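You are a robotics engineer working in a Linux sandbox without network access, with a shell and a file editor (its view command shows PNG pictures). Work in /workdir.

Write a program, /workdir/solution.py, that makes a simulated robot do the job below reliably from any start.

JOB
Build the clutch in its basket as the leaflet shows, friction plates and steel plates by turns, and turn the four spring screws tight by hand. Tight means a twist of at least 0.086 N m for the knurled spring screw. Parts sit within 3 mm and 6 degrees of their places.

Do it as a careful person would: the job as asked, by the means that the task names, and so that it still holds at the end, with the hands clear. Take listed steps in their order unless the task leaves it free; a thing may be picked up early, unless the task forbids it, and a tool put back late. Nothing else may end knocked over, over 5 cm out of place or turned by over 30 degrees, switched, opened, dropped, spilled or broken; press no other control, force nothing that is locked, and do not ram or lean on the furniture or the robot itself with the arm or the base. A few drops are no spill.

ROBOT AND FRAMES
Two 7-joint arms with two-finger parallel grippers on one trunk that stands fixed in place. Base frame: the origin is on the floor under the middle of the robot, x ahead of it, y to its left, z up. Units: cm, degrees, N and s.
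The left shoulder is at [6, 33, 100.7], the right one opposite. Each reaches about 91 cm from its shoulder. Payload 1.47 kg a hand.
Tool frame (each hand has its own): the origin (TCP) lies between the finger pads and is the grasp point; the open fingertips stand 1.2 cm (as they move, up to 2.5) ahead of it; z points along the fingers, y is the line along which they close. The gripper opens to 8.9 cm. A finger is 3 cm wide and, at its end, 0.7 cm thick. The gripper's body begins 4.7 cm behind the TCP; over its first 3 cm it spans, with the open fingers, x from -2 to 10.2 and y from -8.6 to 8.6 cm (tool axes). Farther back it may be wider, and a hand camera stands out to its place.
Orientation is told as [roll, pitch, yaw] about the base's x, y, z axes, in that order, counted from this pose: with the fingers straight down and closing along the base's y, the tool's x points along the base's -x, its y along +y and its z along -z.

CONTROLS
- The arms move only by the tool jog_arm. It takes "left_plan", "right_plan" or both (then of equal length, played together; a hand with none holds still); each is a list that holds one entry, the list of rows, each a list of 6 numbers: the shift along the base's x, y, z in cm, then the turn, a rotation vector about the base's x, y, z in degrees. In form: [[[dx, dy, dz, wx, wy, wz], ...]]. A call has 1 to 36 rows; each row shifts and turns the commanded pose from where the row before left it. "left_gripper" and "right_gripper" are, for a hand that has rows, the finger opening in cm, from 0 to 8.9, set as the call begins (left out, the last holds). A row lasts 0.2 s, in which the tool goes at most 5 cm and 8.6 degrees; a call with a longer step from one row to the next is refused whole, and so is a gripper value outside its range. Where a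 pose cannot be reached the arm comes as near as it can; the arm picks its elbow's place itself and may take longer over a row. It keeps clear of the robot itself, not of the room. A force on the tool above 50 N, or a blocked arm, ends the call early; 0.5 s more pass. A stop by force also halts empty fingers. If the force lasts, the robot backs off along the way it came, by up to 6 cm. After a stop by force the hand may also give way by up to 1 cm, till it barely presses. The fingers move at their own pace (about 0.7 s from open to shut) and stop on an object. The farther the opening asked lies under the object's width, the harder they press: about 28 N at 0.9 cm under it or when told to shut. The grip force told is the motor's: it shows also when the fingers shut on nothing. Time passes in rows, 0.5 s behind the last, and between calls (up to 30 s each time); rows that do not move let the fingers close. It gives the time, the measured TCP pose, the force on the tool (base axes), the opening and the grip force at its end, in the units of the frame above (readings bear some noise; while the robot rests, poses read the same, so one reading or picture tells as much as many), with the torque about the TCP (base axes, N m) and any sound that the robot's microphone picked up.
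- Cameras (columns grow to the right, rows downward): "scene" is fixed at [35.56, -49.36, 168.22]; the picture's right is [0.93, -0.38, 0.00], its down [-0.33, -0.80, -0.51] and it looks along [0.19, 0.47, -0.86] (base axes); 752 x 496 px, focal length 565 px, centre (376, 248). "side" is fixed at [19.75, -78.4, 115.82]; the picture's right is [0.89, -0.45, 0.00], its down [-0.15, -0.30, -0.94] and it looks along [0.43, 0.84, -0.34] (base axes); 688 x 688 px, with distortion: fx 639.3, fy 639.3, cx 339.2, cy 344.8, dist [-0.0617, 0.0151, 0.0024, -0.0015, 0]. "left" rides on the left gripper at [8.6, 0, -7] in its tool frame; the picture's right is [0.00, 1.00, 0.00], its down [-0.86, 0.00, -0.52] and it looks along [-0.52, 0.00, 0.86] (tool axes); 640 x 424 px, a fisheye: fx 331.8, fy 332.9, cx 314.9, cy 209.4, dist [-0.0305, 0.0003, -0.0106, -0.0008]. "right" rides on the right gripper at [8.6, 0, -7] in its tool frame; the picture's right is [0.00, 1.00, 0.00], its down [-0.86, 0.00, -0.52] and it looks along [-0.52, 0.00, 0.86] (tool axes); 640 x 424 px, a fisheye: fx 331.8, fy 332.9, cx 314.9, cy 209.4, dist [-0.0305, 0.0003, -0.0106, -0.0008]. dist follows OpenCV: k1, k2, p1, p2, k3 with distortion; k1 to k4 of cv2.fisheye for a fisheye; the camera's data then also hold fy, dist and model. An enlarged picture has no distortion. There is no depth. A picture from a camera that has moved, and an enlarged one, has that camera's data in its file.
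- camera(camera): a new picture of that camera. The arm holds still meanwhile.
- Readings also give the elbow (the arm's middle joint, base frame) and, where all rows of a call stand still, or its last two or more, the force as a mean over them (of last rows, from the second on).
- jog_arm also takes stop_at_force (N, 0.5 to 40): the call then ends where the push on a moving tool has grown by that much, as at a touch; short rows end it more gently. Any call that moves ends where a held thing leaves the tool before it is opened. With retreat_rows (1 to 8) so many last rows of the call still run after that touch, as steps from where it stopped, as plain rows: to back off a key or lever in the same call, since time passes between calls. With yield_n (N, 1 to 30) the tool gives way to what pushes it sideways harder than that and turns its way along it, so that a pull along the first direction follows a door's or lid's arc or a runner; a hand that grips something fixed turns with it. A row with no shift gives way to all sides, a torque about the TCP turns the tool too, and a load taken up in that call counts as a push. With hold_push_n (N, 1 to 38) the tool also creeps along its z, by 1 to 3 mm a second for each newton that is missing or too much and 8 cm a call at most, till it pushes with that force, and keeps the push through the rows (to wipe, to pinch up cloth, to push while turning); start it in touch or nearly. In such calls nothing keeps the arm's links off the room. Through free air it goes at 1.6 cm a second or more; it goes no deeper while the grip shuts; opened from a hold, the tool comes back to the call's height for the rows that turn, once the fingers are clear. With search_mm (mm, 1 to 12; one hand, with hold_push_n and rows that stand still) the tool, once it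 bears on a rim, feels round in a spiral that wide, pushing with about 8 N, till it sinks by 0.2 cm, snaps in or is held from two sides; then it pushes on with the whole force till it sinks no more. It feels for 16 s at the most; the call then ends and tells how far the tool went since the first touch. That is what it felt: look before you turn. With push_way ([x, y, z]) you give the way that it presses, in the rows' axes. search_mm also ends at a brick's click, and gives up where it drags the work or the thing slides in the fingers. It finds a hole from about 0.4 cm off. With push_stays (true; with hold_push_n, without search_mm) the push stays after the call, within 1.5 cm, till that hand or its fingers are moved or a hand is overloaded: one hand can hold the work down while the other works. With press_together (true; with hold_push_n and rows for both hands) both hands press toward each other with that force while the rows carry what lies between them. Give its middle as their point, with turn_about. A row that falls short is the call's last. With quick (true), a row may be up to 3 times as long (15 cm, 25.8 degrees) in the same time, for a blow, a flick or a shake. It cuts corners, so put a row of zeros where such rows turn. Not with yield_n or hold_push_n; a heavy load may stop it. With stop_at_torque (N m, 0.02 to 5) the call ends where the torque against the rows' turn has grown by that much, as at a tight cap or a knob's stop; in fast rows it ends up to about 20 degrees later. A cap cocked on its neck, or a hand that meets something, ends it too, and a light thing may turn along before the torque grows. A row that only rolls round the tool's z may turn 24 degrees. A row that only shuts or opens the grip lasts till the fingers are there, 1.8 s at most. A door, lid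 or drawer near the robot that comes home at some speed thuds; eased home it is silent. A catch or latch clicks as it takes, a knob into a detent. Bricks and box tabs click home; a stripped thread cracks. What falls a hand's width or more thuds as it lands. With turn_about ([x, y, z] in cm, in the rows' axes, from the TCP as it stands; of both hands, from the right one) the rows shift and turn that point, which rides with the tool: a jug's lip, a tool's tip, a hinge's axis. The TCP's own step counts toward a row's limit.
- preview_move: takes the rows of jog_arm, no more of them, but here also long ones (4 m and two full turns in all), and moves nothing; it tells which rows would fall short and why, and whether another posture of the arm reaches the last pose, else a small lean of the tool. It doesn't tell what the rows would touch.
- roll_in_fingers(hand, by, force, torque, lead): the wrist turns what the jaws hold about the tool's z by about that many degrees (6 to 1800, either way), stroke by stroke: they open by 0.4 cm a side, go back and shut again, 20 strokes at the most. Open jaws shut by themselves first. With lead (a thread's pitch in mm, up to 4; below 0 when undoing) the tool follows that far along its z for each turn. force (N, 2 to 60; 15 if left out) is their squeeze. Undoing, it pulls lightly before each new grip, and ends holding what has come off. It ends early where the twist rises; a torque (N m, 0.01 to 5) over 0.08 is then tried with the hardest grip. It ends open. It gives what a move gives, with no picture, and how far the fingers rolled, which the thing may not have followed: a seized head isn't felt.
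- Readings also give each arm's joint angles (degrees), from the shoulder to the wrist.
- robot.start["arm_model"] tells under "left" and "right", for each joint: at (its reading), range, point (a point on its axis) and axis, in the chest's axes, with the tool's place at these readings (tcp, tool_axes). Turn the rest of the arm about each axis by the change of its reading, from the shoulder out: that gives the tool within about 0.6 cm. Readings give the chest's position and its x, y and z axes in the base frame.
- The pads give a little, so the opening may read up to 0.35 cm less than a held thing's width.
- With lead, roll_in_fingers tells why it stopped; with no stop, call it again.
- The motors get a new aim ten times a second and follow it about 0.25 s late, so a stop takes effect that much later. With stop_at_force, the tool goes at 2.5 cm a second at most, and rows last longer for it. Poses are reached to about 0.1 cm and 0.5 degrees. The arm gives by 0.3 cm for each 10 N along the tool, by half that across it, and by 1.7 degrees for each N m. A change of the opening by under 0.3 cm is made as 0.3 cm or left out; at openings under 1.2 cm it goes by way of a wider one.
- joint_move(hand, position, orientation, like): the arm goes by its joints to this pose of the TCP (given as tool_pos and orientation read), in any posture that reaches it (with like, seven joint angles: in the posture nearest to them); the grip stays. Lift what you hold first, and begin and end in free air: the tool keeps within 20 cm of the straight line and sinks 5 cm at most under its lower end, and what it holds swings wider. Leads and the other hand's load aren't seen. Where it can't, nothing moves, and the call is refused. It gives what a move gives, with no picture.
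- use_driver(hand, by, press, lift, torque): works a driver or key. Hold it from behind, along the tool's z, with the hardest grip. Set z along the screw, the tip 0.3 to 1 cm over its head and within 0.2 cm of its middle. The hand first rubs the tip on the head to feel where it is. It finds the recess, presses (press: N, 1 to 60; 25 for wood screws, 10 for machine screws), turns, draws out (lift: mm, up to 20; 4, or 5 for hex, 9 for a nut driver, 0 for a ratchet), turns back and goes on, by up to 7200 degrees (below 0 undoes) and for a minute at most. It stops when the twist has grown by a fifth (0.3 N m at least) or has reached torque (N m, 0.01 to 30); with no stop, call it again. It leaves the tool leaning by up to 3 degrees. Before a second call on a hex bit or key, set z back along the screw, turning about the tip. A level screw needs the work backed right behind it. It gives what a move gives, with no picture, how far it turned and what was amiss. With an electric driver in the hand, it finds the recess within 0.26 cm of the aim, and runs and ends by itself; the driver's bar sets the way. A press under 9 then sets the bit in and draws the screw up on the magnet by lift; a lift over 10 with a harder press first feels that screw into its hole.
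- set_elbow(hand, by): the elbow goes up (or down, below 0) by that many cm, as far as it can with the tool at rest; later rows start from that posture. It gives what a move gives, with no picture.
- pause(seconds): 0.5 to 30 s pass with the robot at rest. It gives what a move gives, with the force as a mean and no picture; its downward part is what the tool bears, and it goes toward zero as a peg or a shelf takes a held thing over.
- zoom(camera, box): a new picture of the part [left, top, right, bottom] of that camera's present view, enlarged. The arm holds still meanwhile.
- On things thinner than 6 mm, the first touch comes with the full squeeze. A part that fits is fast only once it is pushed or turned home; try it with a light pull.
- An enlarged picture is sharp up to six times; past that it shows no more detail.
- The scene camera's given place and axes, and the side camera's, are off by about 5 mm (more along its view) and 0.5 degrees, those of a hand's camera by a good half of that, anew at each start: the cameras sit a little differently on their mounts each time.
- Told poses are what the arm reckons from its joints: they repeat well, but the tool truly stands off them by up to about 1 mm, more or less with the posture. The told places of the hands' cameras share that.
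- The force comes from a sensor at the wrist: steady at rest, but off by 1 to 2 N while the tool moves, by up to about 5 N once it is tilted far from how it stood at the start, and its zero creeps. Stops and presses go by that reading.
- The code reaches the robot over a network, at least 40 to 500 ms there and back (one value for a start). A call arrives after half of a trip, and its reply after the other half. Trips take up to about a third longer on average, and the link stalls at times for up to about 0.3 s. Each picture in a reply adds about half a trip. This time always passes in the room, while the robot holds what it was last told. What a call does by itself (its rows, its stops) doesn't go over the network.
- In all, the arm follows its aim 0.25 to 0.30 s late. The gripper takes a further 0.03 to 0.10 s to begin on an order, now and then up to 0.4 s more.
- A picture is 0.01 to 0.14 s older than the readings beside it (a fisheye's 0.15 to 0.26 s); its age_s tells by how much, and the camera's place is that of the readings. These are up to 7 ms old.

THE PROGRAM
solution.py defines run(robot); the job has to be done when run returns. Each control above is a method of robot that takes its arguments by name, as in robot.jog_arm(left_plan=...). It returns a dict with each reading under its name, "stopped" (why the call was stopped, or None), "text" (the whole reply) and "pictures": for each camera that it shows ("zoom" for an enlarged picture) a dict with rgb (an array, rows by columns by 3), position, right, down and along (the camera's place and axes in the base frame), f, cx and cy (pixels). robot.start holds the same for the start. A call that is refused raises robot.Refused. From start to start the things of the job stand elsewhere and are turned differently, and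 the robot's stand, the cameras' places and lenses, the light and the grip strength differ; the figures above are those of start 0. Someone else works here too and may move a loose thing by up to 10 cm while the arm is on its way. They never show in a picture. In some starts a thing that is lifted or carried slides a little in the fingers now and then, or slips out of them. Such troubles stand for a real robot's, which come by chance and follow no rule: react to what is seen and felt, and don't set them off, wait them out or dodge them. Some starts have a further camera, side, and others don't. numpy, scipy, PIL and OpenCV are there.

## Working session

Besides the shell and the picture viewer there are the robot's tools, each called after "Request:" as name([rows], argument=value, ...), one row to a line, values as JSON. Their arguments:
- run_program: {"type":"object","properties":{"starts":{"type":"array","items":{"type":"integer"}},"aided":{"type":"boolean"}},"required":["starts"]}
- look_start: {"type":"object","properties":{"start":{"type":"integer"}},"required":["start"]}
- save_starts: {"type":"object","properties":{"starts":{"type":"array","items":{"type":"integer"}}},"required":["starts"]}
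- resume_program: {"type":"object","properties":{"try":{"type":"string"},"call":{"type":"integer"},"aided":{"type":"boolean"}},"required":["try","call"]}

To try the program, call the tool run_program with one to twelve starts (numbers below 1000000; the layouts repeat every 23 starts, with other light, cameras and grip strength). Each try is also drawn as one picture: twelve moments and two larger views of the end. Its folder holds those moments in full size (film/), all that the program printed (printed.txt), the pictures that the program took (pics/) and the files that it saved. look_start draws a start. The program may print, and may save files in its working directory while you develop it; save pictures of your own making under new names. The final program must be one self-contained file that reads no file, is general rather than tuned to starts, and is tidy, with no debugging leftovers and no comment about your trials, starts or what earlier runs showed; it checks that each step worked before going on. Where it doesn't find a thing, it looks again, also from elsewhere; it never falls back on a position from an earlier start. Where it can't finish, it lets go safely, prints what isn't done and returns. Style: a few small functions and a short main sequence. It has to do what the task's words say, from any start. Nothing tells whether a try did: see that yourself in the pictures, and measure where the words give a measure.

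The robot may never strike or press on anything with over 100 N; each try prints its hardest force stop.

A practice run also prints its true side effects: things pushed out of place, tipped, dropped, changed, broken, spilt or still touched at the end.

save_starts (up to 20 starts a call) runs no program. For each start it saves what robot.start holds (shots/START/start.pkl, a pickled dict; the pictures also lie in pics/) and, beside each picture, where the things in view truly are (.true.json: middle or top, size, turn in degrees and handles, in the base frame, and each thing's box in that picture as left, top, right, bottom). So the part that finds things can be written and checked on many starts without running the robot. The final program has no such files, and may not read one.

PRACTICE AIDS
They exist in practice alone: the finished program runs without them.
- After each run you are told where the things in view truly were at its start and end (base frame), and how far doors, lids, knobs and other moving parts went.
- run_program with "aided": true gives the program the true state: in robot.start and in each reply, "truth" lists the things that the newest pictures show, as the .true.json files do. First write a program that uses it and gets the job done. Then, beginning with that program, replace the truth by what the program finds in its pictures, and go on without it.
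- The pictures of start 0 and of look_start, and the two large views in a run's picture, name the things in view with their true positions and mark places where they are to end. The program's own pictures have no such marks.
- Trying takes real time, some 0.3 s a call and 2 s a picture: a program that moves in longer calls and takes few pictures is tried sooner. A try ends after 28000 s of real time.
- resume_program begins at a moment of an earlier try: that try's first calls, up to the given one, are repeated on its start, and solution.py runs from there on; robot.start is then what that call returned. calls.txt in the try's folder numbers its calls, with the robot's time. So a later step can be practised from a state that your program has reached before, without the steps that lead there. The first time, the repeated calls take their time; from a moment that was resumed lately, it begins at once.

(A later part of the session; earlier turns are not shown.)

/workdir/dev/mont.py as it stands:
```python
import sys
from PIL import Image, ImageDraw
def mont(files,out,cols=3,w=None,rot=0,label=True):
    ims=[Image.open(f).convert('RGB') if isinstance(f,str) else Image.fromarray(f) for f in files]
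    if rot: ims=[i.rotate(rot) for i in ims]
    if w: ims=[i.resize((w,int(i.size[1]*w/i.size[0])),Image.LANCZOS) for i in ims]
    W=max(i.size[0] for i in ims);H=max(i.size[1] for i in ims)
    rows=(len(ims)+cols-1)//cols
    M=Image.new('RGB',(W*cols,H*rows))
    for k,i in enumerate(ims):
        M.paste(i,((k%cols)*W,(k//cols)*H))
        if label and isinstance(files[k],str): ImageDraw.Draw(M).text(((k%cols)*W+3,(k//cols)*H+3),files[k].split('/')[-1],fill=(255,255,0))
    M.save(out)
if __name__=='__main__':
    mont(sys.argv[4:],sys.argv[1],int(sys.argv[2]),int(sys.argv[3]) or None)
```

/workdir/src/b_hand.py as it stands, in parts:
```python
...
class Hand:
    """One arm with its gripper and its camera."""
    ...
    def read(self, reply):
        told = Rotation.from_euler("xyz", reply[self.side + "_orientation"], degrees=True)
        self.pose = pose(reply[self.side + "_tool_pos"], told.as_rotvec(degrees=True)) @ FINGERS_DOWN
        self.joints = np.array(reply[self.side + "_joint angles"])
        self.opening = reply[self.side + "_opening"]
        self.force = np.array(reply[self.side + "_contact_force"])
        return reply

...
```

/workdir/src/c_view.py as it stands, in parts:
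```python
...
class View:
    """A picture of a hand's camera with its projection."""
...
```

View /tmp/v/a.png

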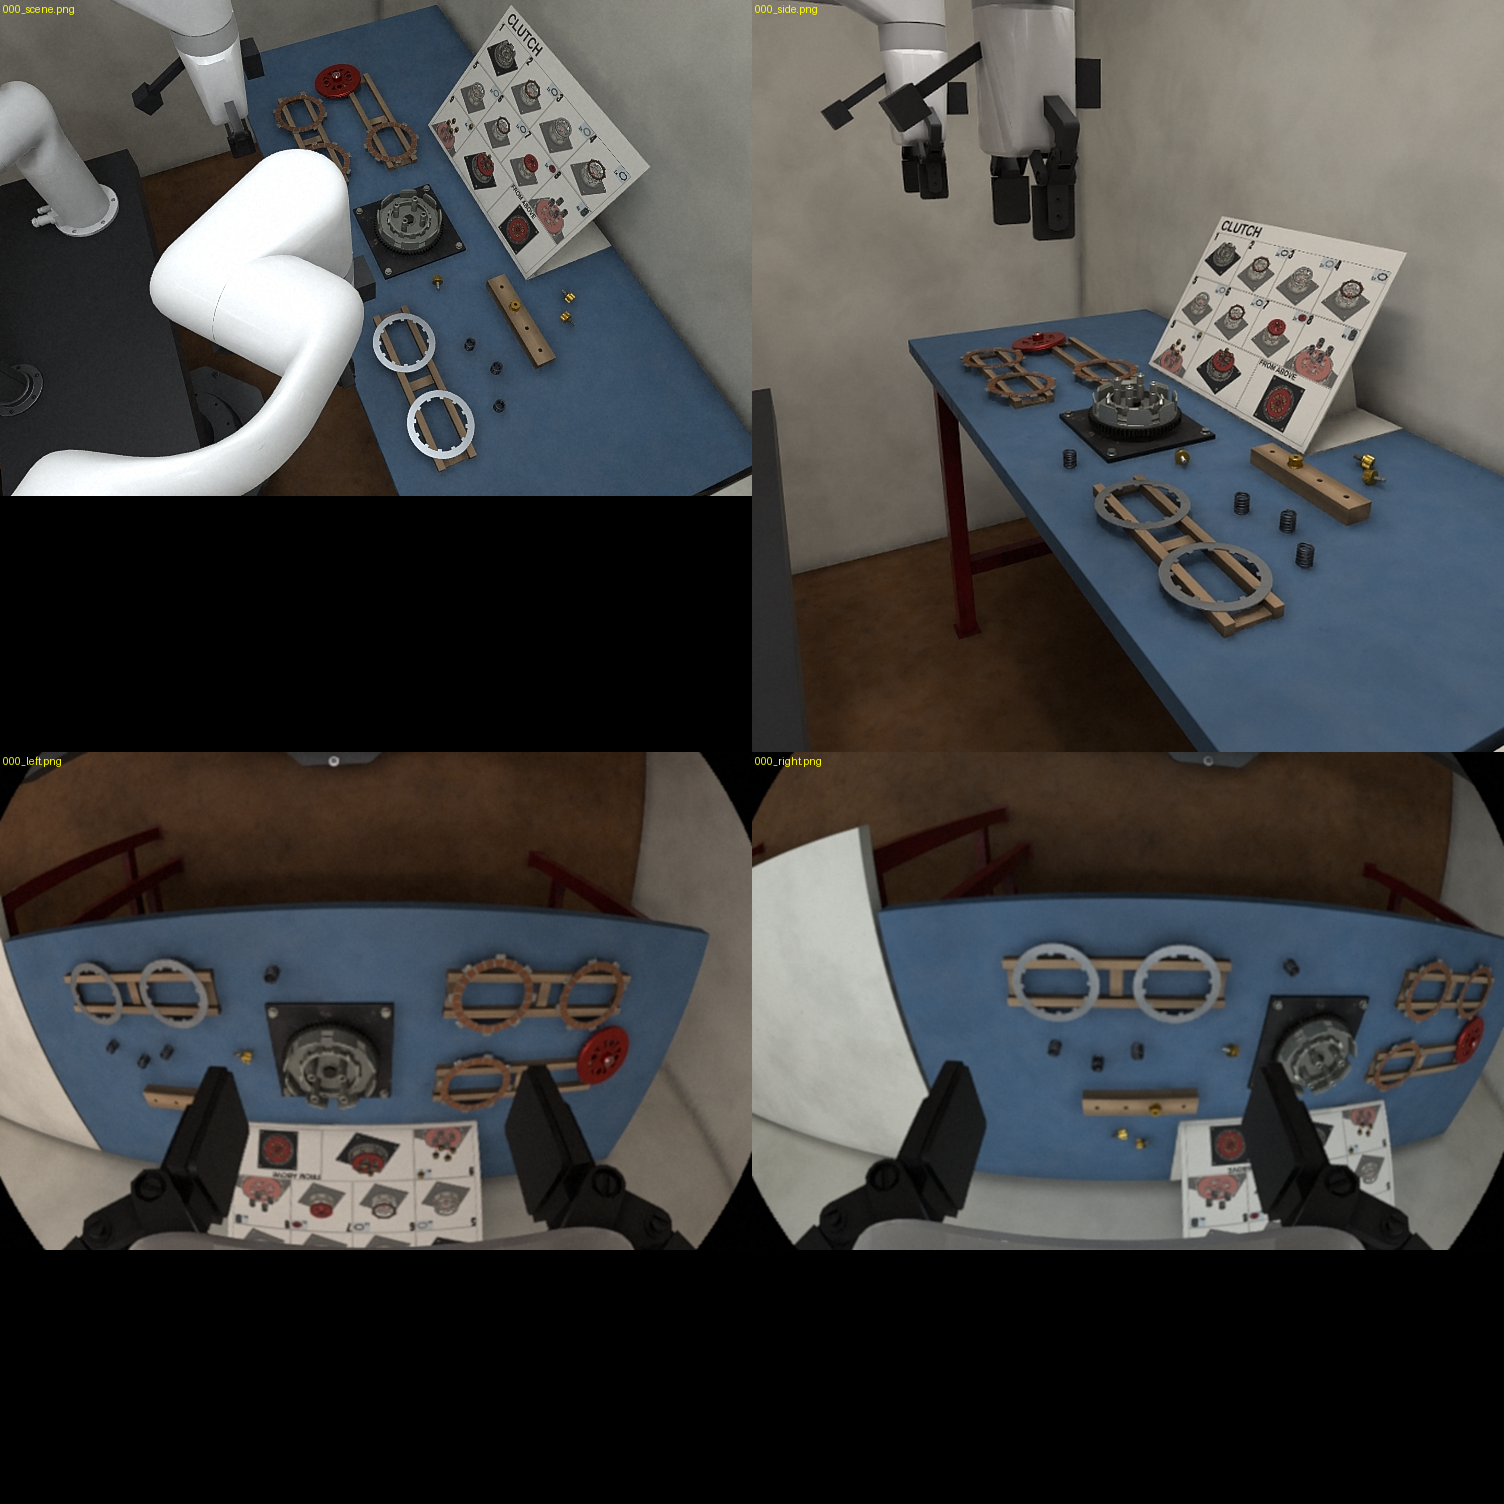

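Request:
run_program(starts=[0,6,7,13,16,20], aided=true)

```text
start 0: the program ran to its end; ended at 103 s after 73 calls; force stops 0; side effects: none; picture: runs/014_start0/film.png
truly, at the start (base frame, cm): brown friction plate middle [54.0, 25.2, 75.5], turned -90.0 degrees; plain steel plate middle [53.5, -17.6, 75.5], turned -80.0 degrees; brown friction plate middle [54.0, 40.6, 75.5], turned -72.0 degrees; plain steel plate middle [53.4, -32.6, 75.5], turned -58.0 degrees; brown friction plate middle [69.5, 25.2, 75.5], turned -54.0 degrees; red pressure plate middle [65.3, 47.3, 75.9], turned 125.0 degrees; clutch spring middle [50.9, -2.7, 75.1], turned -34.0 degrees; clutch spring middle [64.1, -22.2, 75.1], turned 165.0 degrees; clutch spring middle [66.3, -27.8, 75.1], turned 68.0 degrees; clutch spring middle [63.6, -33.6, 75.1], turned -62.0 degrees; knurled spring screw middle [64.0, -9.2, 75.0], turned 67.0 degrees; knurled spring screw middle [74.3, -19.3, 76.0], turned -89.0 degrees; knurled spring screw middle [82.6, -24.8, 75.0], turned 51.0 degrees; knurled spring screw middle [84.9, -20.3, 75.0], turned -17.0 degrees; wooden plate rest middle [53.4, -25.1, 74.7], turned -91.0 degrees; wooden plate rest middle [54.0, 32.9, 74.7], turned -90.0 degrees
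truly, at the end (base frame, cm): brown friction plate middle [54.0, 25.2, 75.5], turned -90.0 degrees; plain steel plate middle [53.5, -17.6, 75.5], turned -80.0 degrees; brown friction plate middle [54.0, 40.6, 75.5], turned -72.0 degrees; plain steel plate middle [53.4, -32.6, 75.5], turned -58.0 degrees; brown friction plate middle [69.5, 25.2, 75.5], turned -54.0 degrees; red pressure plate middle [65.3, 47.3, 75.9], turned 125.0 degrees; clutch spring middle [50.9, -2.7, 75.1], turned -34.0 degrees; clutch spring middle [64.1, -22.2, 75.1], turned 165.0 degrees; clutch spring middle [66.3, -27.8, 75.1], turned 68.0 degrees; clutch spring middle [63.6, -33.6, 75.1], turned -62.0 degrees; knurled spring screw middle [64.0, -9.2, 75.0], turned 67.0 degrees; knurled spring screw middle [74.3, -19.3, 76.0], turned -89.0 degrees; knurled spring screw middle [82.6, -24.8, 75.0], turned 51.0 degrees; knurled spring screw middle [84.9, -20.3, 75.0], turned -17.0 degrees; wooden plate rest middle [54.0, 32.9, 74.7], turned -90.0 degrees; wooden plate rest middle [53.4, -25.1, 74.7], turned -91.0 degrees
7 -0.18 -0.1   0.11] q [ 39.  -9. -24. 128. -18.  35.  27.] [ 14.  -8.   0. 128. -12.  34.  23.]
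right err [ 0.   -0.07  0.09  0.11  0.    0.16] q [ 42.  26. -11.  91.   6.  50.  -4.] [33. 25.  0. 91.  0. 49.  0.]
right err [ 0.05  0.01 -0.11  0.11  0.08 -0.21] q [  25.   30.   10.   92.   -7.   45. -106.] [  33.   29.    0.   92.    0.   45. -110.]
right err [ 0.01 -0.01 -0.12  0.29 -0.07 -0.12] q [ 58.  33. -30.  90.  22.  48.  97.] [ 33.  29.   0.  92.   0.  45. 110.]
right err [ 0.02 -0.12  0.06 -0.16 -0.18  0.15] q [ 33.  18.   0. 129.   2.  -6.  -2.] [ 33.  18.   0. 129.  -0.  -6.   0.]
right err [-0.11  0.11  0.01  0.05  0.3  -0.3 ] q [  4.  34.  17.  92.  33.  48. -36.] [ 18.  33.   0.  91.  44.  53. -42.]
right err [ 0.04  0.01  0.03 -0.3  -0.    0.18] q [ -0. -10.   1. 140.   0.  50.  -0.] [  1. -10.   0. 140.   0.  50.   0.]
right err [ 0.05 -0.05 -0.04  0.3  -0.1   0.08] q [ -5. -11.  -5. 141.  -2.  50.  -9.] [-10. -11.   0. 141.   0.  50. -10.]
right err [-0.07 -0.03  0.   -0.   -0.1   0.  ] q [ -0.  12.  -0. 121.   0.  47.  -0.] [ -1.  11.   0. 121.   0.  47.   0.]
right err [ 0.05  0.09  0.05 -0.1  -0.1   0.  ] q [ -6.  11.  -4. 122.   1.  47.  -9.] [ -9.  11.   0. 122.   0.  47.  -8.]
right err [ 0.05 -0.1   0.05  0.08  0.42  0.11] q [ 17.   6.  17. 129.  -3.  45.   2.] [ 34.   6.   0. 129.   0.  45.   0.]
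right err [-0.07  0.05 -0.05 -0.17 -0.11  0.11] q [ 12.   5.  13. 130.  -1.  45.  -8.] [ 25.   5.   0. 130.   0.  45.  -9.]
right err [-0.09 -0.01 -0.04 -0.19 -0.12 -0.49] q [ 5. 51.  2. 59. -1. 70.  0.] [ 6. 51.  0. 59.  0. 70.  0.]
right err [ 0.01  0.04  0.01  0.01 -0.1   0.11] q [-0. 49.  1. 63. -1. 68. -5.] [ 0. 49.  0. 63.  0. 68. -6.]
right err [-0.05 -0.05  0.    0.11 -0.08  0.16] q [ 8. 53.  2. 61. -2. 56.  1.] [ 9. 52.  0. 61.  0. 56.  0.]
right err [ 0.03  0.03 -0.03 -0.24  0.26 -0.19] q [ 2. 50.  3. 65. -1. 54. -6.] [ 3. 51.  0. 65.  1. 55. -6.]
right err [-0.   -0.09 -0.06  0.16  0.24  0.04] q [ 9. 32.  4. 89. -2. 59.  2.] [11. 32.  0. 89.  0. 59.  0.]
right err [-0.02  0.05  0.11  0.08 -0.39  0.14] q [ 3. 32.  2. 90. -2. 59. -6.] [ 5. 31.  0. 91.  0. 58. -7.]
right err [ 0.03 -0.04 -0.07 -0.15  0.37  0.01] q [ 14.  20.   9. 110.  -4.  50.   3.] [ 22.  20.   0. 109.   0.  51.   0.]
right err [-0.    0.08 -0.01  0.02 -0.32  0.11] q [  8.  20.   7. 110.  -3.  51.  -6.] [ 15.  19.   0. 110.   0.  50.  -8.]
right err [ 0.03 -0.03 -0.03  0.1   0.1  -0.3 ] q [ -6. -14.  -7. 129.  -2.  64. -12.] [-13. -14.   0. 129.  -0.  65. -13.]

start 6: the program ran to its end; ended at 115 s after 73 calls; force stops 0; side effects: none; picture: runs/014_start6/film.png
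truly, at the start (base frame, cm): brown friction plate middle [55.6, 17.7, 75.5], turned -86.0 degrees; plain steel plate middle [56.6, -24.2, 75.5], turned -86.0 degrees; brown friction plate middle [54.5, 33.0, 75.5], turned -68.0 degrees; plain steel plate middle [54.7, -39.1, 75.5], turned -64.0 degrees; brown friction plate middle [70.0, 18.2, 75.5], turned -54.0 degrees; red pressure plate middle [64.6, 27.8, 76.2], turned -159.0 degrees; clutch spring middle [61.8, -13.8, 75.1], turned -106.0 degrees; clutch spring middle [75.4, -14.8, 75.1], turned 56.0 degrees; clutch spring middle [70.1, -22.9, 75.1], turned 12.0 degrees; clutch spring middle [66.1, -39.8, 75.1], turned -37.0 degrees; knurled spring screw middle [74.5, -21.4, 76.0], turned -90.0 degrees; knurled spring screw middle [70.8, -16.1, 75.0], turned 114.0 degrees; knurled spring screw middle [74.5, -30.2, 76.0], turned -90.0 degrees; knurled spring screw middle [87.2, -35.8, 75.0], turned -101.0 degrees; wooden plate rest middle [55.6, -31.7, 74.7], turned -97.0 degrees; wooden plate rest middle [55.0, 25.4, 74.7], turned -86.0 degrees
truly, at the end (base frame, cm): brown friction plate middle [55.6, 17.7, 75.5], turned -86.0 degrees; plain steel plate middle [56.6, -24.2, 75.5], turned -86.0 degrees; brown friction plate middle [54.5, 33.0, 75.5], turned -68.0 degrees; plain steel plate middle [54.7, -39.1, 75.5], turned -64.0 degrees; brown friction plate middle [70.0, 18.2, 75.5], turned -54.0 degrees; red pressure plate middle [64.6, 27.8, 76.2], turned -159.0 degrees; clutch spring middle [61.8, -13.8, 75.1], turned -106.0 degrees; clutch spring middle [75.4, -14.8, 75.1], turned 56.0 degrees; clutch spring middle [70.1, -22.9, 75.1], turned 12.0 degrees; clutch spring middle [66.1, -39.8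, 75.1], turned -37.0 degrees; knurled spring screw middle [74.5, -21.4, 76.0], turned -90.0 degrees; knurled spring screw middle [70.8, -16.1, 75.0], turned 114.0 degrees; knurled spring screw middle [74.5, -30.2, 76.0], turned -90.0 degrees; knurled spring screw middle [87.2, -35.8, 75.0], turned -101.0 degrees; wooden plate rest middle [55.6, -31.7, 74.7], turned -97.0 degrees; wooden plate rest middle [55.0, 25.4, 74.7], turned -86.0 degrees
q [-25. -12.  31. 130.   5.  32.   3.] [  8. -10.   0. 130.  -7.  32.  12.]
right err [-0.02  0.01  0.01 -0.03 -0.15  0.24] q [  0.  30.  37.  88. -21.  59.  13.] [29. 25.  0. 89.  0. 56. -0.]
right err [ 0.   -0.09  0.03 -0.11  0.09 -0.2 ] q [-11.  41.  54.  89. -38.  59. -88.] [  29.   28.    0.   91.    0.   51. -110.]
right err [-0.04 -0.1   0.    0.3   0.09 -0.09] q [ 18.  29.  14.  90.  -9.  52. 116.] [ 29.  28.   0.  91.   0.  51. 110.]
right err [ 0.09  0.12  0.07 -0.04 -0.27  0.05] q [ -0.  16.  25. 128. -38.   4.  30.] [ 29.  13.   0. 131.   0.   2.  -0.]
right err [ 0.    0.06 -0.04  0.03 -0.04 -0.02] q [-25.  43.  51.  94.   1.  49. -15.] [ 13.  32.   0.  92.  40.  57. -38.]
right err [ 0.09  0.02  0.    0.14  0.29 -0.04] q [-41.  -8.  33. 138.   6.  50.  -5.] [ -7.  -7.   0. 137.   0.  50.  -0.]
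right err [ 0.01 -0.01 -0.02 -0.21 -0.07  0.36] q [-44.  -8.  27. 138.   5.  50. -14.] [-17.  -8.   0. 138.   0.  50. -10.]
right err [-0.11 -0.    0.11  0.09 -0.11 -0.26] q [-37.  20.  32. 114. -14.  50.   9.] [ -6.  16.   0. 115.   0.  49.  -0.]
right err [ 0.11  0.   -0.05 -0.   -0.   -0.26] q [-42.  18.  30. 116. -11.  50.  -0.] [-14.  15.   0. 116.   0.  49.  -8.]
right err [ 0.01 -0.11 -0.03 -0.06 -0.13  0.29] q [-22.  19.  43. 117. -17.  50.  12.] [ 19.  14.   0. 118.   0.  48.  -0.]
right err [ 0.02  0.14 -0.04  0.03 -0.09 -0.11] q [-28.  17.  41. 119. -15.  49.   2.] [ 11.  13.   0. 119.   0.  48.  -8.]
right err [-0.03 -0.04  0.07 -0.09  0.1   0.2 ] q [-15.  56.  23.  61. -23.  52.  11.] [-2. 54.  0. 62.  0. 49. -0.]
right err [ 0.04 -0.08 -0.07  0.29 -0.11 -0.4 ] q [-21.  54.  23.  64. -22.  50.   4.] [-8. 52.  0. 65.  2. 48. -7.]
right err [-0.06 -0.   -0.01 -0.01  0.2   0.24] q [-21.  34.  30.  92. -19.  60.  12.] [ 2. 30.  0. 92.  0. 58. -0.]
right err [ 0.02  0.05  0.05  0.   -0.1   0.24] q [-27.  32.  28.  93. -17.  59.   4.] [-4. 29.  0. 94.  0. 57. -7.]
right err [-0.02  0.    0.    0.13 -0.18 -0.09] q [-15.  36.  32.  88. -21.  62.  12.] [10. 32.  0. 89.  0. 59. -0.]
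right err [ 0.04 -0.03 -0.03 -0.02  0.1   0.11] q [-21.  34.  30.  91. -19.  60.   5.] [ 3. 31.  0. 91.  0. 58. -7.]
right err [-0.04  0.03  0.01  0.05  0.22 -0.08] q [-14.  32.  34.  97. -21.  57.  13.] [15. 28.  0. 97.  0. 55. -0.]
right err [-0.01  0.05  0.02 -0.12 -0.34 -0.08] q [-20.  31.  33.  98. -19.  57.   5.] [ 8. 27.  0. 99.  0. 54. -7.]
right err [ 0.04  0.    0.   -0.1   0.3  -0.  ] q [-39. -15.  24. 129.   7.  64. -19.] [-13. -14.   0. 129.   0.  65. -13.]

start 7: the program ran to its end; ended at 107 s after 61 calls; force stops 0; side effects: none; picture: runs/014_start7/film.png
truly, at the start (base frame, cm): brown friction plate middle [34.1, 28.8, 75.5], turned -92.0 degrees; plain steel plate middle [34.5, -13.2, 75.5], turned -83.0 degrees; brown friction plate middle [34.6, 44.2, 75.5], turned -74.0 degrees; plain steel plate middle [33.4, -28.2, 75.5], turned -61.0 degrees; brown friction plate middle [49.6, 28.2, 75.5], turned -56.0 degrees; red pressure plate middle [46.0, 44.3, 76.3], turned 22.0 degrees; clutch spring middle [42.0, -3.3, 75.1], turned -165.0 degrees; clutch spring middle [54.6, -3.0, 75.1], turned 172.0 degrees; clutch spring middle [44.2, -20.7, 75.1], turned 159.0 degrees; clutch spring middle [43.7, -14.2, 75.1], turned 4.0 degrees; knurled spring screw middle [50.3, -10.0, 76.0], turned -92.0 degrees; knurled spring screw middle [57.6, -18.3, 75.0], turned -114.0 degrees; knurled spring screw middle [71.3, -20.9, 75.0], turned -36.0 degrees; knurled spring screw middle [56.1, -29.0, 75.0], turned -52.0 degrees; wooden plate rest middle [33.9, -20.7, 74.7], turned -94.0 degrees; drilled screw block middle [50.0, -16.6, 75.1], turned -92.0 degrees
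truly, at the end (base frame, cm): brown friction plate middle [34.1, 28.8, 75.5], turned -92.0 degrees; plain steel plate middle [34.5, -13.2, 75.5], turned -83.0 degrees; brown friction plate middle [34.6, 44.2, 75.5], turned -74.0 degrees; plain steel plate middle [33.4, -28.2, 75.5], turned -61.0 degrees; brown friction plate middle [49.6, 28.2, 75.5], turned -56.0 degrees; red pressure plate middle [46.0, 44.3, 76.3], turned 22.0 degrees; clutch spring middle [42.0, -3.3, 75.1], turned -165.0 degrees; clutch spring middle [54.6, -3.0, 75.1], turned 172.0 degrees; clutch spring middle [44.2, -20.7, 75.1], turned 159.0 degrees; clutch spring middle [43.7, -14.2, 75.1], turned 4.0 degrees; knurled spring screw middle [50.3, -10.0, 76.0], turned -92.0 degrees; knurled spring screw middle [57.6, -18.3, 75.0], turned -114.0 degrees; knurled spring screw middle [71.3, -20.9, 75.0], turned -36.0 degrees; knurled spring screw middle [56.1, -29.0, 75.0], turned -52.0 degrees; wooden plate rest middle [49.9, 35.9, 74.7], turned -92.0 degrees; wooden plate rest middle [34.4, 36.5, 74.7], turned -92.0 degrees
52.  12.]
left err [ 0.05 -0.01 -0.03 -0.2   0.1  -0.2 ] q [  6. -15. -18. 129.  -5.  65.  -9.] [-13. -14.   0. 129.  -0.  65. -13.]
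right err [-0.14 -0.02 -0.12  0.09 -0.1  -0.05] q [ 25. -43.   9. 153. -12.  47.  40.] [ 36. -43.   0. 153. -22.  49.  47.]
right err [ 0.   -0.07  0.04 -0.21 -0.08  0.37] q [37. 20. 13. 94. -5. 66.  4.] [49. 20.  0. 94. -0. 66.  0.]
right err [ 0.05 -0.05  0.    0.06 -0.13 -0.03] q [  26.   24.   27.   98.  -12.   61. -102.] [  49.   22.    0.   98.   -0.   60. -110.]
right err [ 0.03 -0.01  0.    0.06 -0.31 -0.13] q [ 52.  22.  -4.  98.   2.  61. 109.] [ 49.  22.   0.  98.  -0.  60. 110.]
right err [-0.05 -0.02 -0.05  0.13  0.    0.02] q [ 41.   1.   8. 138.  -1.  16.   0.] [ 49.   1.   0. 138.  -0.  16.   0.]
right err [ 0.    0.03  0.05 -0.03 -0.28 -0.03] q [ 26.  25.   6. 100.  32.  64. -33.] [ 31.  25.   0. 100.  34.  65. -35.]
unreach [ 27. -18.  90.]
right err [-0.02 -0.03  0.01 -0.28  0.22 -0.04] q [ 19. -21.  -2. 157.  -1.  44.   0.] [ 18. -21.   0. 157.  -0.  44.   0.]
right err [-0.02  0.01  0.01  0.22  0.28 -0.24] q [ 13. -22.  -9. 157.  -5.  44.  -9.] [  5. -21.   0. 157.  -0.  44. -13.]
right err [-0.04 -0.02 -0.03  0.21 -0.34  0.29] q [ 26.  11.   6. 122.  -2.  48.   2.] [ 32.  11.   0. 122.  -0.  47.   0.]
right err [-0.01 -0.1  -0.05 -0.03 -0.14 -0.21] q [ 20.  10.   3. 123.  -1.  47.  -8.] [ 23.  10.   0. 123.  -0.  47.  -8.]
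right err [ 0.04  0.01  0.05 -0.12  0.19 -0.12] q [ 11.  -1.  -6. 138.   0.  43.  -0.] [  5.  -1.   0. 137.  -0.  44.   0.]
right err [-0.02 -0.01 -0.02 -0.12  0.19  0.18] q [  6.  -2. -11. 138.  -0.  43.  -9.] [ -5.  -2.   0. 138.  -0.  44. -10.]
right err [-0.02  0.07  0.    0.21 -0.06  0.01] q [16. 27. -6. 99.  3. 54. -2.] [11. 27.  0. 99. -0. 54.  0.]
right err [ 0.03  0.07 -0.03  0.21 -0.06  0.01] q [ 10.  26.  -7. 101.   4.  54. -10.] [  3.  26.   0. 101.  -0.  54.  -7.]
right err [ 0.03 -0.08  0.01 -0.37  0.21  0.11] q [ 18.   5.  -2. 130.   1.  44.  -0.] [ 16.   5.   0. 130.  -0.  45.   0.]
right err [-0.09 -0.11  0.01  0.18 -0.26 -0.29] q [ 13.   5.  -6. 130.   0.  45. -10.] [  7.   4.   0. 131.  -0.  45.  -9.]
right err [-0.05  0.18  0.04 -0.13  0.04  0.25] q [ 23.  -3.   4. 137.   0.  45.  -0.] [ 27.  -3.   0. 137.  -0.  45.   0.]
right err [ 0.07 -0.12 -0.02  0.09  0.05  0.15] q [ 18.  -3.  -1. 138.  -0.  45.  -9.] [ 18.  -3.   0. 138.  -0.  45. -10.]
right err [ 0.    0.03 -0.03 -0.1  -0.3  -0.2 ] q [  3. -14. -15. 129.  -4.  65. -10.] [-13. -14.   0. 129.  -0.  65. -13.]

start 13: the program ran to its end; ended at 106 s after 74 calls; force stops 0; side effects: none; picture: runs/014_start13/film.png
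truly, at the start (base frame, cm): brown friction plate middle [53.1, 37.0, 75.5], turned -96.0 degrees; plain steel plate middle [52.5, -8.7, 75.5], turned -67.0 degrees; brown friction plate middle [54.5, 52.4, 75.5], turned -78.0 degrees; plain steel plate middle [55.7, -23.4, 75.5], turned -45.0 degrees; brown friction plate middle [68.5, 35.3, 75.5], turned -60.0 degrees; red pressure plate middle [63.4, 45.1, 76.1], turned 61.0 degrees; clutch spring middle [71.0, 3.6, 75.1], turned -50.0 degrees; clutch spring middle [63.3, -9.7, 75.1], turned -25.0 degrees; clutch spring middle [67.8, -20.3, 75.1], turned -88.0 degrees; clutch spring middle [75.7, -26.2, 75.1], turned 62.0 degrees; knurled spring screw middle [64.6, -1.9, 75.0], turned 151.0 degrees; knurled spring screw middle [84.5, -11.8, 75.0], turned -74.0 degrees; knurled spring screw middle [70.3, -11.6, 75.0], turned 96.0 degrees; knurled spring screw middle [81.6, -21.1, 75.0], turned -35.0 degrees; wooden plate rest middle [53.9, 44.6, 74.7], turned -96.0 degrees; wooden plate rest middle [54.1, -16.1, 74.7], turned -78.0 degrees
truly, at the end (base frame, cm): brown friction plate middle [53.1, 37.0, 75.5], turned -96.0 degrees; plain steel plate middle [52.5, -8.7, 75.5], turned -67.0 degrees; brown friction plate middle [54.5, 52.4, 75.5], turned -78.0 degrees; plain steel plate middle [55.7, -23.4, 75.5], turned -45.0 degrees; brown friction plate middle [68.5, 35.3, 75.5], turned -60.0 degrees; red pressure plate middle [63.4, 45.1, 76.1], turned 61.0 degrees; clutch spring middle [71.0, 3.6, 75.1], turned -50.0 degrees; clutch spring middle [63.3, -9.7, 75.1], turned -25.0 degrees; clutch spring middle [67.8, -20.3, 75.1], turned -88.0 degrees; clutch spring middle [75.7, -26.2, 75.1], turned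 62.0 degrees; knurled spring screw middle [64.6, -1.9, 75.0], turned 151.0 degrees; knurled spring screw middle [84.5, -11.8, 75.0], turned -74.0 degrees; knurled spring screw middle [70.3, -11.6, 75.0], turned 96.0 degrees; knurled spring screw middle [81.6, -21.1, 75.0], turned -35.0 degrees; wooden plate rest middle [53.9, 44.6, 74.7], turned -96.0 degrees; wooden plate rest middle [69.3, 43.0, 74.7], turned -96.0 degrees
 -6.] [-13. -14.   0. 129.  -0.  64. -13.]
right err [-0.11  0.07 -0.07 -0.   -0.1   0.2 ] q [ 52.  -2. -26. 120. -21.  38.  40.] [ 26.  -2.   0. 120. -19.  38.  39.]
right err [-0.01 -0.05  0.01  0.07 -0.22 -0.11] q [ 48.  27. -10.  94.   8.  36.  -5.] [39. 27.  0. 95. -0. 36.  0.]
right err [ 0.01 -0.    0.03 -0.25 -0.14  0.14] q [  31.   33.   10.   92.   -9.   33. -104.] [  39.   32.    0.   92.   -0.   33. -110.]
right err [-0.03 -0.07  0.03  0.22  0.12 -0.4 ] q [ 66.  37. -33.  91.  31.  37.  91.] [ 39.  32.   0.  92.  -0.  33. 110.]
right err [ 0.08  0.01  0.03 -0.13 -0.26  0.03] q [ 43.  28.  -6. 124.  -9. -20.  10.] [ 39.  28.   0. 124.   0. -20.  -0.]
right err [-0.02  0.09  0.    0.06 -0.    0.1 ] q [  4.  40.  29.  92.  31.  36. -39.] [ 26.  37.   0.  90.  54.  45. -50.]
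right err [ 0.01 -0.01  0.08 -0.36  0.26 -0.22] q [ 13.  -1.  15. 131.   0.  50.  -1.] [ 28.  -1.   0. 130.  -0.  50.   0.]
right err [-0.04  0.02 -0.04  0.19 -0.35 -0.11] q [  8.  -1.  10. 131.   0.  51. -10.] [ 18.  -1.   0. 131.  -0.  50.  -9.]
right err [ 0.01  0.01  0.01  0.21 -0.08  0.27] q [ 4. 34.  2. 88. -2. 58.  1.] [ 6. 34.  0. 88. -0. 58.  0.]
right err [-0.03 -0.12 -0.04 -0.11  0.09 -0.03] q [-2. 32.  1. 90. -0. 58. -6.] [-1. 33.  0. 90. -0. 58. -7.]
right err [-0.05  0.02  0.01  0.09  0.05  0.28] q [23. 44. 10. 71. -8. 66.  4.] [29. 44.  0. 71. -0. 65.  0.]
right err [ 0.1  -0.02 -0.01 -0.09 -0.05 -0.22] q [17. 42.  9. 74. -7. 64. -3.] [23. 42.  0. 74. -0. 64. -6.]
right err [-0.07  0.04 -0.02 -0.18 -0.13 -0.36] q [ 7. 50.  4. 62. -3. 69.  1.] [ 9. 49.  0. 62. -0. 69.  0.]
right err [-0.01  0.01  0.02  0.04  0.41  0.04] q [ 1. 47.  3. 66. -2. 67. -5.] [ 3. 47.  0. 65. -0. 67. -6.]
right err [-0.01 -0.08 -0.03  0.22 -0.46  0.44] q [13. 55.  4. 60. -5. 51.  3.] [15. 54.  0. 61. -0. 50.  0.]
right err [ 0.04 -0.01  0.02 -0.15  0.17 -0.31] q [ 6. 52.  6. 65. -3. 48. -5.] [ 9. 52.  0. 65.  2. 48. -7.]
right err [ 0.05  0.   -0.03  0.19  0.38  0.11] q [13. 29.  7. 96. -4. 55.  3.] [18. 29.  0. 95. -0. 56.  0.]
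right err [-0.07  0.07  0.04  0.06 -0.19  0.21] q [ 7. 29.  6. 96. -3. 55. -5.] [12. 28.  0. 97. -0. 55. -7.]
right err [-0.04 -0.07  0.   -0.04 -0.14  0.05] q [18. 27. 11. 99. -6. 55.  4.] [28. 27.  0. 99. -0. 54.  0.]
right err [ 0.04  0.08 -0.07 -0.13 -0.18 -0.15] q [ 12.  26.  10. 101.  -5.  54.  -4.] [ 21.  26.   0. 101.  -0.  53.  -7.]
right err [ 0.08 -0.07  0.05  0.1   0.4  -0.1 ] q [ -6. -14.  -7. 130.  -2.  64. -12.] [-13. -14.   0. 129.  -0.  64. -13.]

start 16: the program ran to its end; ended at 132 s after 73 calls; force stops 0; side effects: none; picture: runs/014_start16/film.png
truly, at the start (base frame, cm): brown friction plate middle [53.9, 27.9, 75.5], turned -89.0 degrees; plain steel plate middle [52.7, -13.4, 75.5], turned -74.0 degrees; brown friction plate middle [53.5, 43.3, 75.6], turned -71.0 degrees; plain steel plate middle [54.1, -28.3, 75.5], turned -52.0 degrees; brown friction plate middle [69.4, 28.1, 75.5], turned -53.0 degrees; red pressure plate middle [63.7, 39.2, 76.5], turned -6.0 degrees; clutch spring middle [64.5, -14.3, 75.1], turned 117.0 degrees; clutch spring middle [72.1, -10.3, 75.1], turned -72.0 degrees; clutch spring middle [70.7, -27.1, 75.1], turned 60.0 degrees; clutch spring middle [66.9, -22.9, 75.1], turned 137.0 degrees; knurled spring screw middle [73.8, -6.8, 75.3], turned -40.0 degrees; knurled spring screw middle [75.9, -24.2, 76.0], turned -87.0 degrees; knurled spring screw middle [76.2, -28.6, 76.0], turned -87.0 degrees; knurled spring screw middle [88.4, -27.5, 75.0], turned -129.0 degrees; wooden plate rest middle [53.4, -20.9, 74.7], turned -85.0 degrees; wooden plate rest middle [53.8, 35.6, 74.7], turned -89.0 degrees
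truly, at the end (base frame, cm): brown friction plate middle [53.9, 27.9, 75.5], turned -89.0 degrees; plain steel plate middle [52.7, -13.4, 75.5], turned -74.0 degrees; brown friction plate middle [53.5, 43.3, 75.6], turned -71.0 degrees; plain steel plate middle [54.1, -28.3, 75.5], turned -52.0 degrees; brown friction plate middle [69.4, 28.1, 75.5], turned -53.0 degrees; red pressure plate middle [63.7, 39.2, 76.5], turned -6.0 degrees; clutch spring middle [64.5, -14.3, 75.1], turned 117.0 degrees; clutch spring middle [72.1, -10.3, 75.1], turned -72.0 degrees; clutch spring middle [70.7, -27.1, 75.1], turned 60.0 degrees; clutch spring middle [66.9, -22.9, 75.1], turned 137.0 degrees; knurled spring screw middle [73.8, -6.8, 75.3], turned -40.0 degrees; knurled spring screw middle [75.9, -24.2, 76.0], turned -87.0 degrees; knurled spring screw middle [76.2, -28.6, 76.0], turned -87.0 degrees; knurled spring screw middle [88.4, -27.5, 75.0], turned -129.0 degrees; wooden plate rest middle [53.8, 35.6, 74.7], turned -89.0 degrees; wooden plate rest middle [53.4, -20.9, 74.7], turned -85.0 degrees
4.   0. 129.   0.  65. -13.]
right err [ 0.05  0.11 -0.09  0.09 -0.1   0.05] q [ 40.  -9. -25. 127. -18.  35.  27.] [ 14.  -8.   0. 128. -12.  34.  22.]
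right err [-0.03 -0.05  0.01  0.26 -0.05  0.12] q [ 44.  26. -13.  91.   7.  50.  -4.] [33. 25.  0. 91. -0. 49. -0.]
right err [-0.13 -0.    0.05  0.29 -0.4  -0.04] q [  28.   30.    5.   91.   -4.   46. -108.] [  33.   29.    0.   92.   -0.   45. -110.]
right err [-0.11 -0.    0.01  0.13  0.06  0.12] q [ 60.  34. -34.  90.  25.  48.  95.] [ 33.  29.   0.  92.  -0.  45. 110.]
right err [ 0.01  0.    0.12  0.35 -0.11  0.06] q [ 35.  18.  -1. 129.   4.  -6.  -4.] [ 33.  18.   0. 129.   0.  -6.  -0.]
right err [ 0.02 -0.04 -0.07 -0.19 -0.09  0.13] q [  6.  34.  15.  92.  35.  49. -37.] [ 18.  33.   0.  91.  44.  53. -42.]
right err [ 0.03  0.03  0.07  0.11 -0.09 -0.31] q [  6.  -8.   0. 139.  -0.  50.  -0.] [  6.  -8.   0. 139.  -0.  50.  -0.]
right err [-0.03  0.02 -0.02  0.11 -0.09  0.19] q [  1.  -9.  -6. 139.  -1.  50.  -9.] [ -5.  -9.   0. 139.  -0.  50. -10.]
right err [ 0.06 -0.02  0.02 -0.03  0.3  -0.08] q [  6.  24.  -1. 103.   0.  52.  -0.] [  5.  24.   0. 103.  -0.  53.  -0.]
right err [-0.03  0.04  0.02 -0.19 -0.12  0.22] q [  0.  23.  -3. 104.   2.  53.  -8.] [ -2.  23.   0. 104.  -0.  52.  -7.]
right err [-0.03 -0.03 -0.04  0.35 -0.09 -0.04] q [16. 34.  4. 88. -3. 59.  2.] [19. 33.  0. 88. -0. 58. -0.]
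right err [ 0.07  0.    0.01 -0.29  0.22 -0.04] q [10. 32.  4. 91. -2. 57. -6.] [12. 32.  0. 90. -0. 57. -7.]
right err [-0.06  0.02  0.06  0.21 -0.09 -0.11] q [ 4. 34. -1. 86.  0. 60. -0.] [ 4. 34.  0. 87. -0. 60. -0.]
right err [ 0.06 -0.03  0.03 -0.21  0.19  0.19] q [-1. 32. -2. 89.  2. 59. -7.] [-3. 32.  0. 88. -0. 59. -7.]
right err [-0.06  0.02 -0.09  0.01 -0.1  -0.27] q [ 4. 56. -1. 60.  1. 44. -1.] [ 4. 56.  0. 61. -0. 43. -0.]
right err [ 0.   -0.08  0.03 -0.18 -0.11  0.06] q [-2. 54.  0. 64.  2. 42. -7.] [-2. 54.  0. 64.  3. 42. -8.]
right err [-0.01  0.08  0.03  0.19  0.12  0.18] q [ 7. 34.  1. 86. -1. 60.  0.] [ 7. 34.  0. 86. -0. 60. -0.]
right err [ 0.   -0.02 -0.06  0.09  0.11 -0.02] q [ 1. 33. -0. 88.  0. 59. -7.] [ 1. 33.  0. 88. -0. 59. -7.]
right err [-0.02 -0.03  0.04  0.13 -0.06  0.04] q [17. 40.  6. 78. -4. 62.  2.] [21. 39.  0. 79. -0. 62. -0.]
right err [ 0.06 -0.04  0.05 -0.06 -0.13 -0.26] q [11. 38.  5. 81. -3. 62. -5.] [15. 38.  0. 81. -0. 61. -6.]
right err [ 0.06  0.02  0.01  0.1   0.3  -0.1 ] q [ -5. -14.  -8. 130.  -2.  64. -11.] [-13. -14.   0. 129.  -0.  65. -13.]

start 20: the program ran to its end; ended at 91 s after 56 calls; force stops 0; side effects: none; picture: runs/014_start20/film.png
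truly, at the start (base frame, cm): brown friction plate middle [29.0, 30.6, 75.5], turned -88.0 degrees; plain steel plate middle [28.3, -3.8, 75.5], turned -79.0 degrees; brown friction plate middle [28.4, 46.0, 75.5], turned -70.0 degrees; plain steel plate middle [28.3, -18.8, 75.5], turned -57.0 degrees; brown friction plate middle [45.0, 33.3, 75.5], turned -54.0 degrees; red pressure plate middle [44.4, 52.5, 76.4], turned 78.0 degrees; clutch spring middle [38.0, 0.0, 75.1], turned 154.0 degrees; clutch spring middle [47.2, -0.7, 75.1], turned 37.0 degrees; clutch spring middle [40.4, -7.3, 75.1], turned 141.0 degrees; clutch spring middle [39.4, -26.5, 75.1], turned -180.0 degrees; knurled spring screw middle [45.8, -8.7, 76.0], turned -82.0 degrees; knurled spring screw middle [59.6, -13.1, 75.0], turned 16.0 degrees; knurled spring screw middle [66.1, -12.0, 75.0], turned -53.0 degrees; knurled spring screw middle [54.7, -23.4, 75.0], turned -81.0 degrees; leaflet middle [63.9, 14.0, 87.3], turned -90.0 degrees; wooden plate rest middle [28.3, -11.3, 74.7], turned -90.0 degrees
truly, at the end (base frame, cm): brown friction plate middle [29.0, 30.6, 75.5], turned -88.0 degrees; plain steel plate middle [28.3, -3.8, 75.5], turned -79.0 degrees; brown friction plate middle [28.4, 46.0, 75.5], turned -70.0 degrees; plain steel plate middle [28.3, -18.8, 75.5], turned -57.0 degrees; brown friction plate middle [45.0, 33.3, 75.5], turned -54.0 degrees; red pressure plate middle [44.4, 52.5, 76.4], turned 78.0 degrees; clutch spring middle [38.0, 0.0, 75.1], turned 154.0 degrees; clutch spring middle [47.2, -0.7, 75.1], turned 37.0 degrees; clutch spring middle [40.4, -7.3, 75.1], turned 141.0 degrees; clutch spring middle [39.4, -26.5, 75.1], turned -180.0 degrees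; knurled spring screw middle [45.8, -8.7, 76.0], turned -82.0 degrees; knurled spring screw middle [59.6, -13.1, 75.0], turned 16.0 degrees; knurled spring screw middle [66.1, -12.0, 75.0], turned -53.0 degrees; knurled spring screw middle [54.7, -23.4, 75.0], turned -81.0 degrees; wooden plate rest middle [45.0, 41.0, 74.7], turned -90.0 degrees; wooden plate rest middle [28.7, 38.3, 74.7], turned -88.0 degrees
  0.4   0.09 -0.19] q [-11. -20. -15. 147.  -6.  52.   5.] [-27. -20.   0. 148.  -0.  52.   0.]
left err [-0.01  0.04 -0.01 -0.4   0.13  0.01] q [ -7. -21.  -8. 148.  -4.  52.  15.] [-15. -20.   0. 148.  -0.  52.  12.]
left err [ 0.    0.02 -0.06 -0.2  -0.2   0.2 ] q [ -2. -14. -10. 129.  -3.  65. -11.] [-13. -14.   0. 129.  -0.  65. -13.]
right err [-0.14  0.14  0.15 -0.09 -0.2  -0.15] q [ 18. -49.  26. 154.   3.  50.  38.] [ 50. -44.   0. 152. -26.  56.  62.]
right err [ 0.05 -0.04 -0.06 -0.33  0.23  0.18] q [ 32.  22.  28.  93. -11.  67.   7.] [55. 21.  0. 93.  0. 66.  0.]
right err [-0.03 -0.06 -0.07  0.08  0.29 -0.22] q [ 19.  29.  44.  96. -23.  64. -96.] [  55.   22.    0.   97.    0.   60. -110.]
right err [ 0.06  0.   -0.03  0.02  0.14  0.18] q [ 48.  23.   8.  97.  -4.  60. 113.] [ 55.  22.   0.  97.   0.  60. 110.]
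right err [-0.02 -0.06 -0.06  0.02  0.21  0.27] q [ 35.   2.  20. 137.  -3.  16.   3.] [ 55.   2.   0. 137.  -0.  16.   0.]
right err [-0.08 -0.01  0.07 -0.04 -0.01 -0.4 ] q [ 19.  27.  22.  99.  23.  61. -28.] [ 38.  26.   0.  98.  34.  65. -34.]
unreach [ 21. -23.  90.]
unreach [ 31. -28.  86.]
right err [ 0.03  0.05 -0.02 -0.28 -0.    0.37] q [ 26. -10.  20. 146.   5.  43.  -4.] [ 46.  -9.   0. 146.   0.  43.   0.]
right err [ 0.02  0.02 -0.02  0.14  0.14 -0.23] q [ 22. -10.  14. 146.   3.  43. -13.] [ 35. -10.   0. 146.   0.  43. -11.]
right err [ 0.07  0.12  0.03 -0.16 -0.23  0.24] q [  8.  -2.   3. 138.   0.  44.  -0.] [ 11.  -2.   0. 139.   0.  44.   0.]
right err [-0.07 -0.08 -0.05  0.16  0.23 -0.06] q [  4.  -3.  -2. 139.  -0.  43.  -9.] [  1.  -3.   0. 139.   0.  43. -10.]
right err [-0.   -0.05  0.06  0.14 -0.37 -0.04] q [ 13.  11.   7. 122.  -2.  47.   1.] [ 20.  11.   0. 122.   0.  47.   0.]
right err [-0.02  0.04 -0.07 -0.26  0.12 -0.14] q [  8.  10.   4. 123.  -1.  46.  -8.] [ 12.  10.   0. 123.   0.  47.  -8.]
right err [ 0.   -0.02  0.05  0.28  0.1  -0.05] q [ 14.  22.   6. 106.  -3.  52.   2.] [ 19.  22.   0. 107.   0.  52.   0.]
right err [ 0.04  0.04 -0.03 -0.06 -0.13 -0.05] q [  8.  21.   4. 108.  -2.  51.  -6.] [ 12.  21.   0. 108.   0.  51.  -7.]
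right err [-0.03 -0.04  0.06 -0.07  0.31  0.3 ] q [ 18.  -9.  14. 144.   3.  44.  -2.] [ 31.  -9.   0. 144.   0.  45.   0.]
right err [ 0.03  0.04  0.    0.19 -0.12 -0.1 ] q [ 13.  -9.   8. 144.   2.  45. -12.] [ 21.  -9.   0. 145.   0.  45. -11.]
right err [-0.02  0.02 -0.02 -0.3   0.2  -0.2 ] q [ -4. -14.  -9. 129.  -2.  64. -12.] [-13. -14.   0. 129.   0.  65. -13.]
```

```bash
cd /workdir; mkdir -p keep/data; for i in 0 6 7 13 16 20; do cp runs/014_start$i/data.pkl keep/data/$i.pkl; done; ls -la keep/data; df -h /workdir | tail -1
cat > dev/load.py <<'E'
import pickle,sys,glob,types,numpy as np
sys.path.insert(0,'/workdir/dev')
def lib():
    src=''.join(open(f).read() for f in sorted(glob.glob('/workdir/src/*.py')))
    m=types.ModuleType('S');open('/tmp/S_all.py','w').write(src);exec(compile(src,'/tmp/S_all.py','exec'),m.__dict__);return m
S=lib()
class FakeRobot:
    def __init__(s,start): s.start=start
    class Refused(Exception): pass
def load(i):
    d=pickle.load(open(f'/workdir/keep/data/{i}.pkl','rb'))
    r=FakeRobot(d['start']);H={k:S.Hand(r,k) for k in('left','right')};V=[]
    for v in d['views']:
        h=H[v['side']];h.pose=v['tool'];h.opening=v['opening'];w=S.View(v['picture'],h);w.tag=v['tag'];w.info=v['info'];w.side=v['side'];V.append(w)
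    return d,H,V
E
cat > /tmp/t.py <<'E'
import sys;sys.path.insert(0,'/workdir/dev')
from load import *
from mont import mont
ims=[]
for i in (0,6,7,13,16,20):
    d,H,V=load(i)
    ims+=[v.rgb for v in V if v.tag=='overview']
mont(ims,'/tmp/v/a.png',3,640)
print([(v.tag,v.rgb.shape) for v in V]);print(V[1].picture.keys())
E
python3 /tmp/t.py
```

```text
total 261124
drwxr-xr-x 2 agent agent     4096 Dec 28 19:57 .
drwxr-xr-x 6 agent agent     4096 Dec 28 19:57 ..
-rw-r--r-- 1 agent agent 47560489 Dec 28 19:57 0.pkl
-rw-r--r-- 1 agent agent 47560530 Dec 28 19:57 13.pkl
-rw-r--r-- 1 agent agent 47560511 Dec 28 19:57 16.pkl
-rw-r--r-- 1 agent agent 36925872 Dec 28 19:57 20.pkl
-rw-r--r-- 1 agent agent 47560523 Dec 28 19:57 6.pkl
-rw-r--r-- 1 agent agent 40199202 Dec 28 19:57 7.pkl
/dev/vda        252G  2.3G   79G   3% /
[('basket', (640, 640, 3)), ('basket', (640, 640, 3)), ('basket', (640, 640, 3)), ('basket', (640, 640, 3)), ('basket', (640, 640, 3)), ('wide', (424, 640, 3)), ('top', (640, 640, 3)), ('second', (640, 640, 3)), ('overview', (424, 640, 3)), ('basket', (640, 640, 3)), ('basket', (640, 640, 3)), ('basket', (640, 640, 3)), ('basket', (640, 640, 3)), ('basket', (640, 640, 3)), ('wide', (424, 640, 3)), ('top', (640, 640, 3)), ('second', (640, 640, 3)), ('wide', (424, 640, 3)), ('top', (640, 640, 3)), ('second', (640, 640, 3)), ('wide', (424, 640, 3)), ('top', (640, 640, 3)), ('second', (640, 640, 3)), ('wide', (424, 640, 3)), ('top', (640, 640, 3)), ('second', (640, 640, 3)), ('wide', (424, 640, 3)), ('top', (640, 640, 3)), ('second', (640, 640, 3))]
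dict_keys(['position', 'right', 'down', 'along', 'f', 'cx', 'cy', 'age_s', 'rgb'])
```

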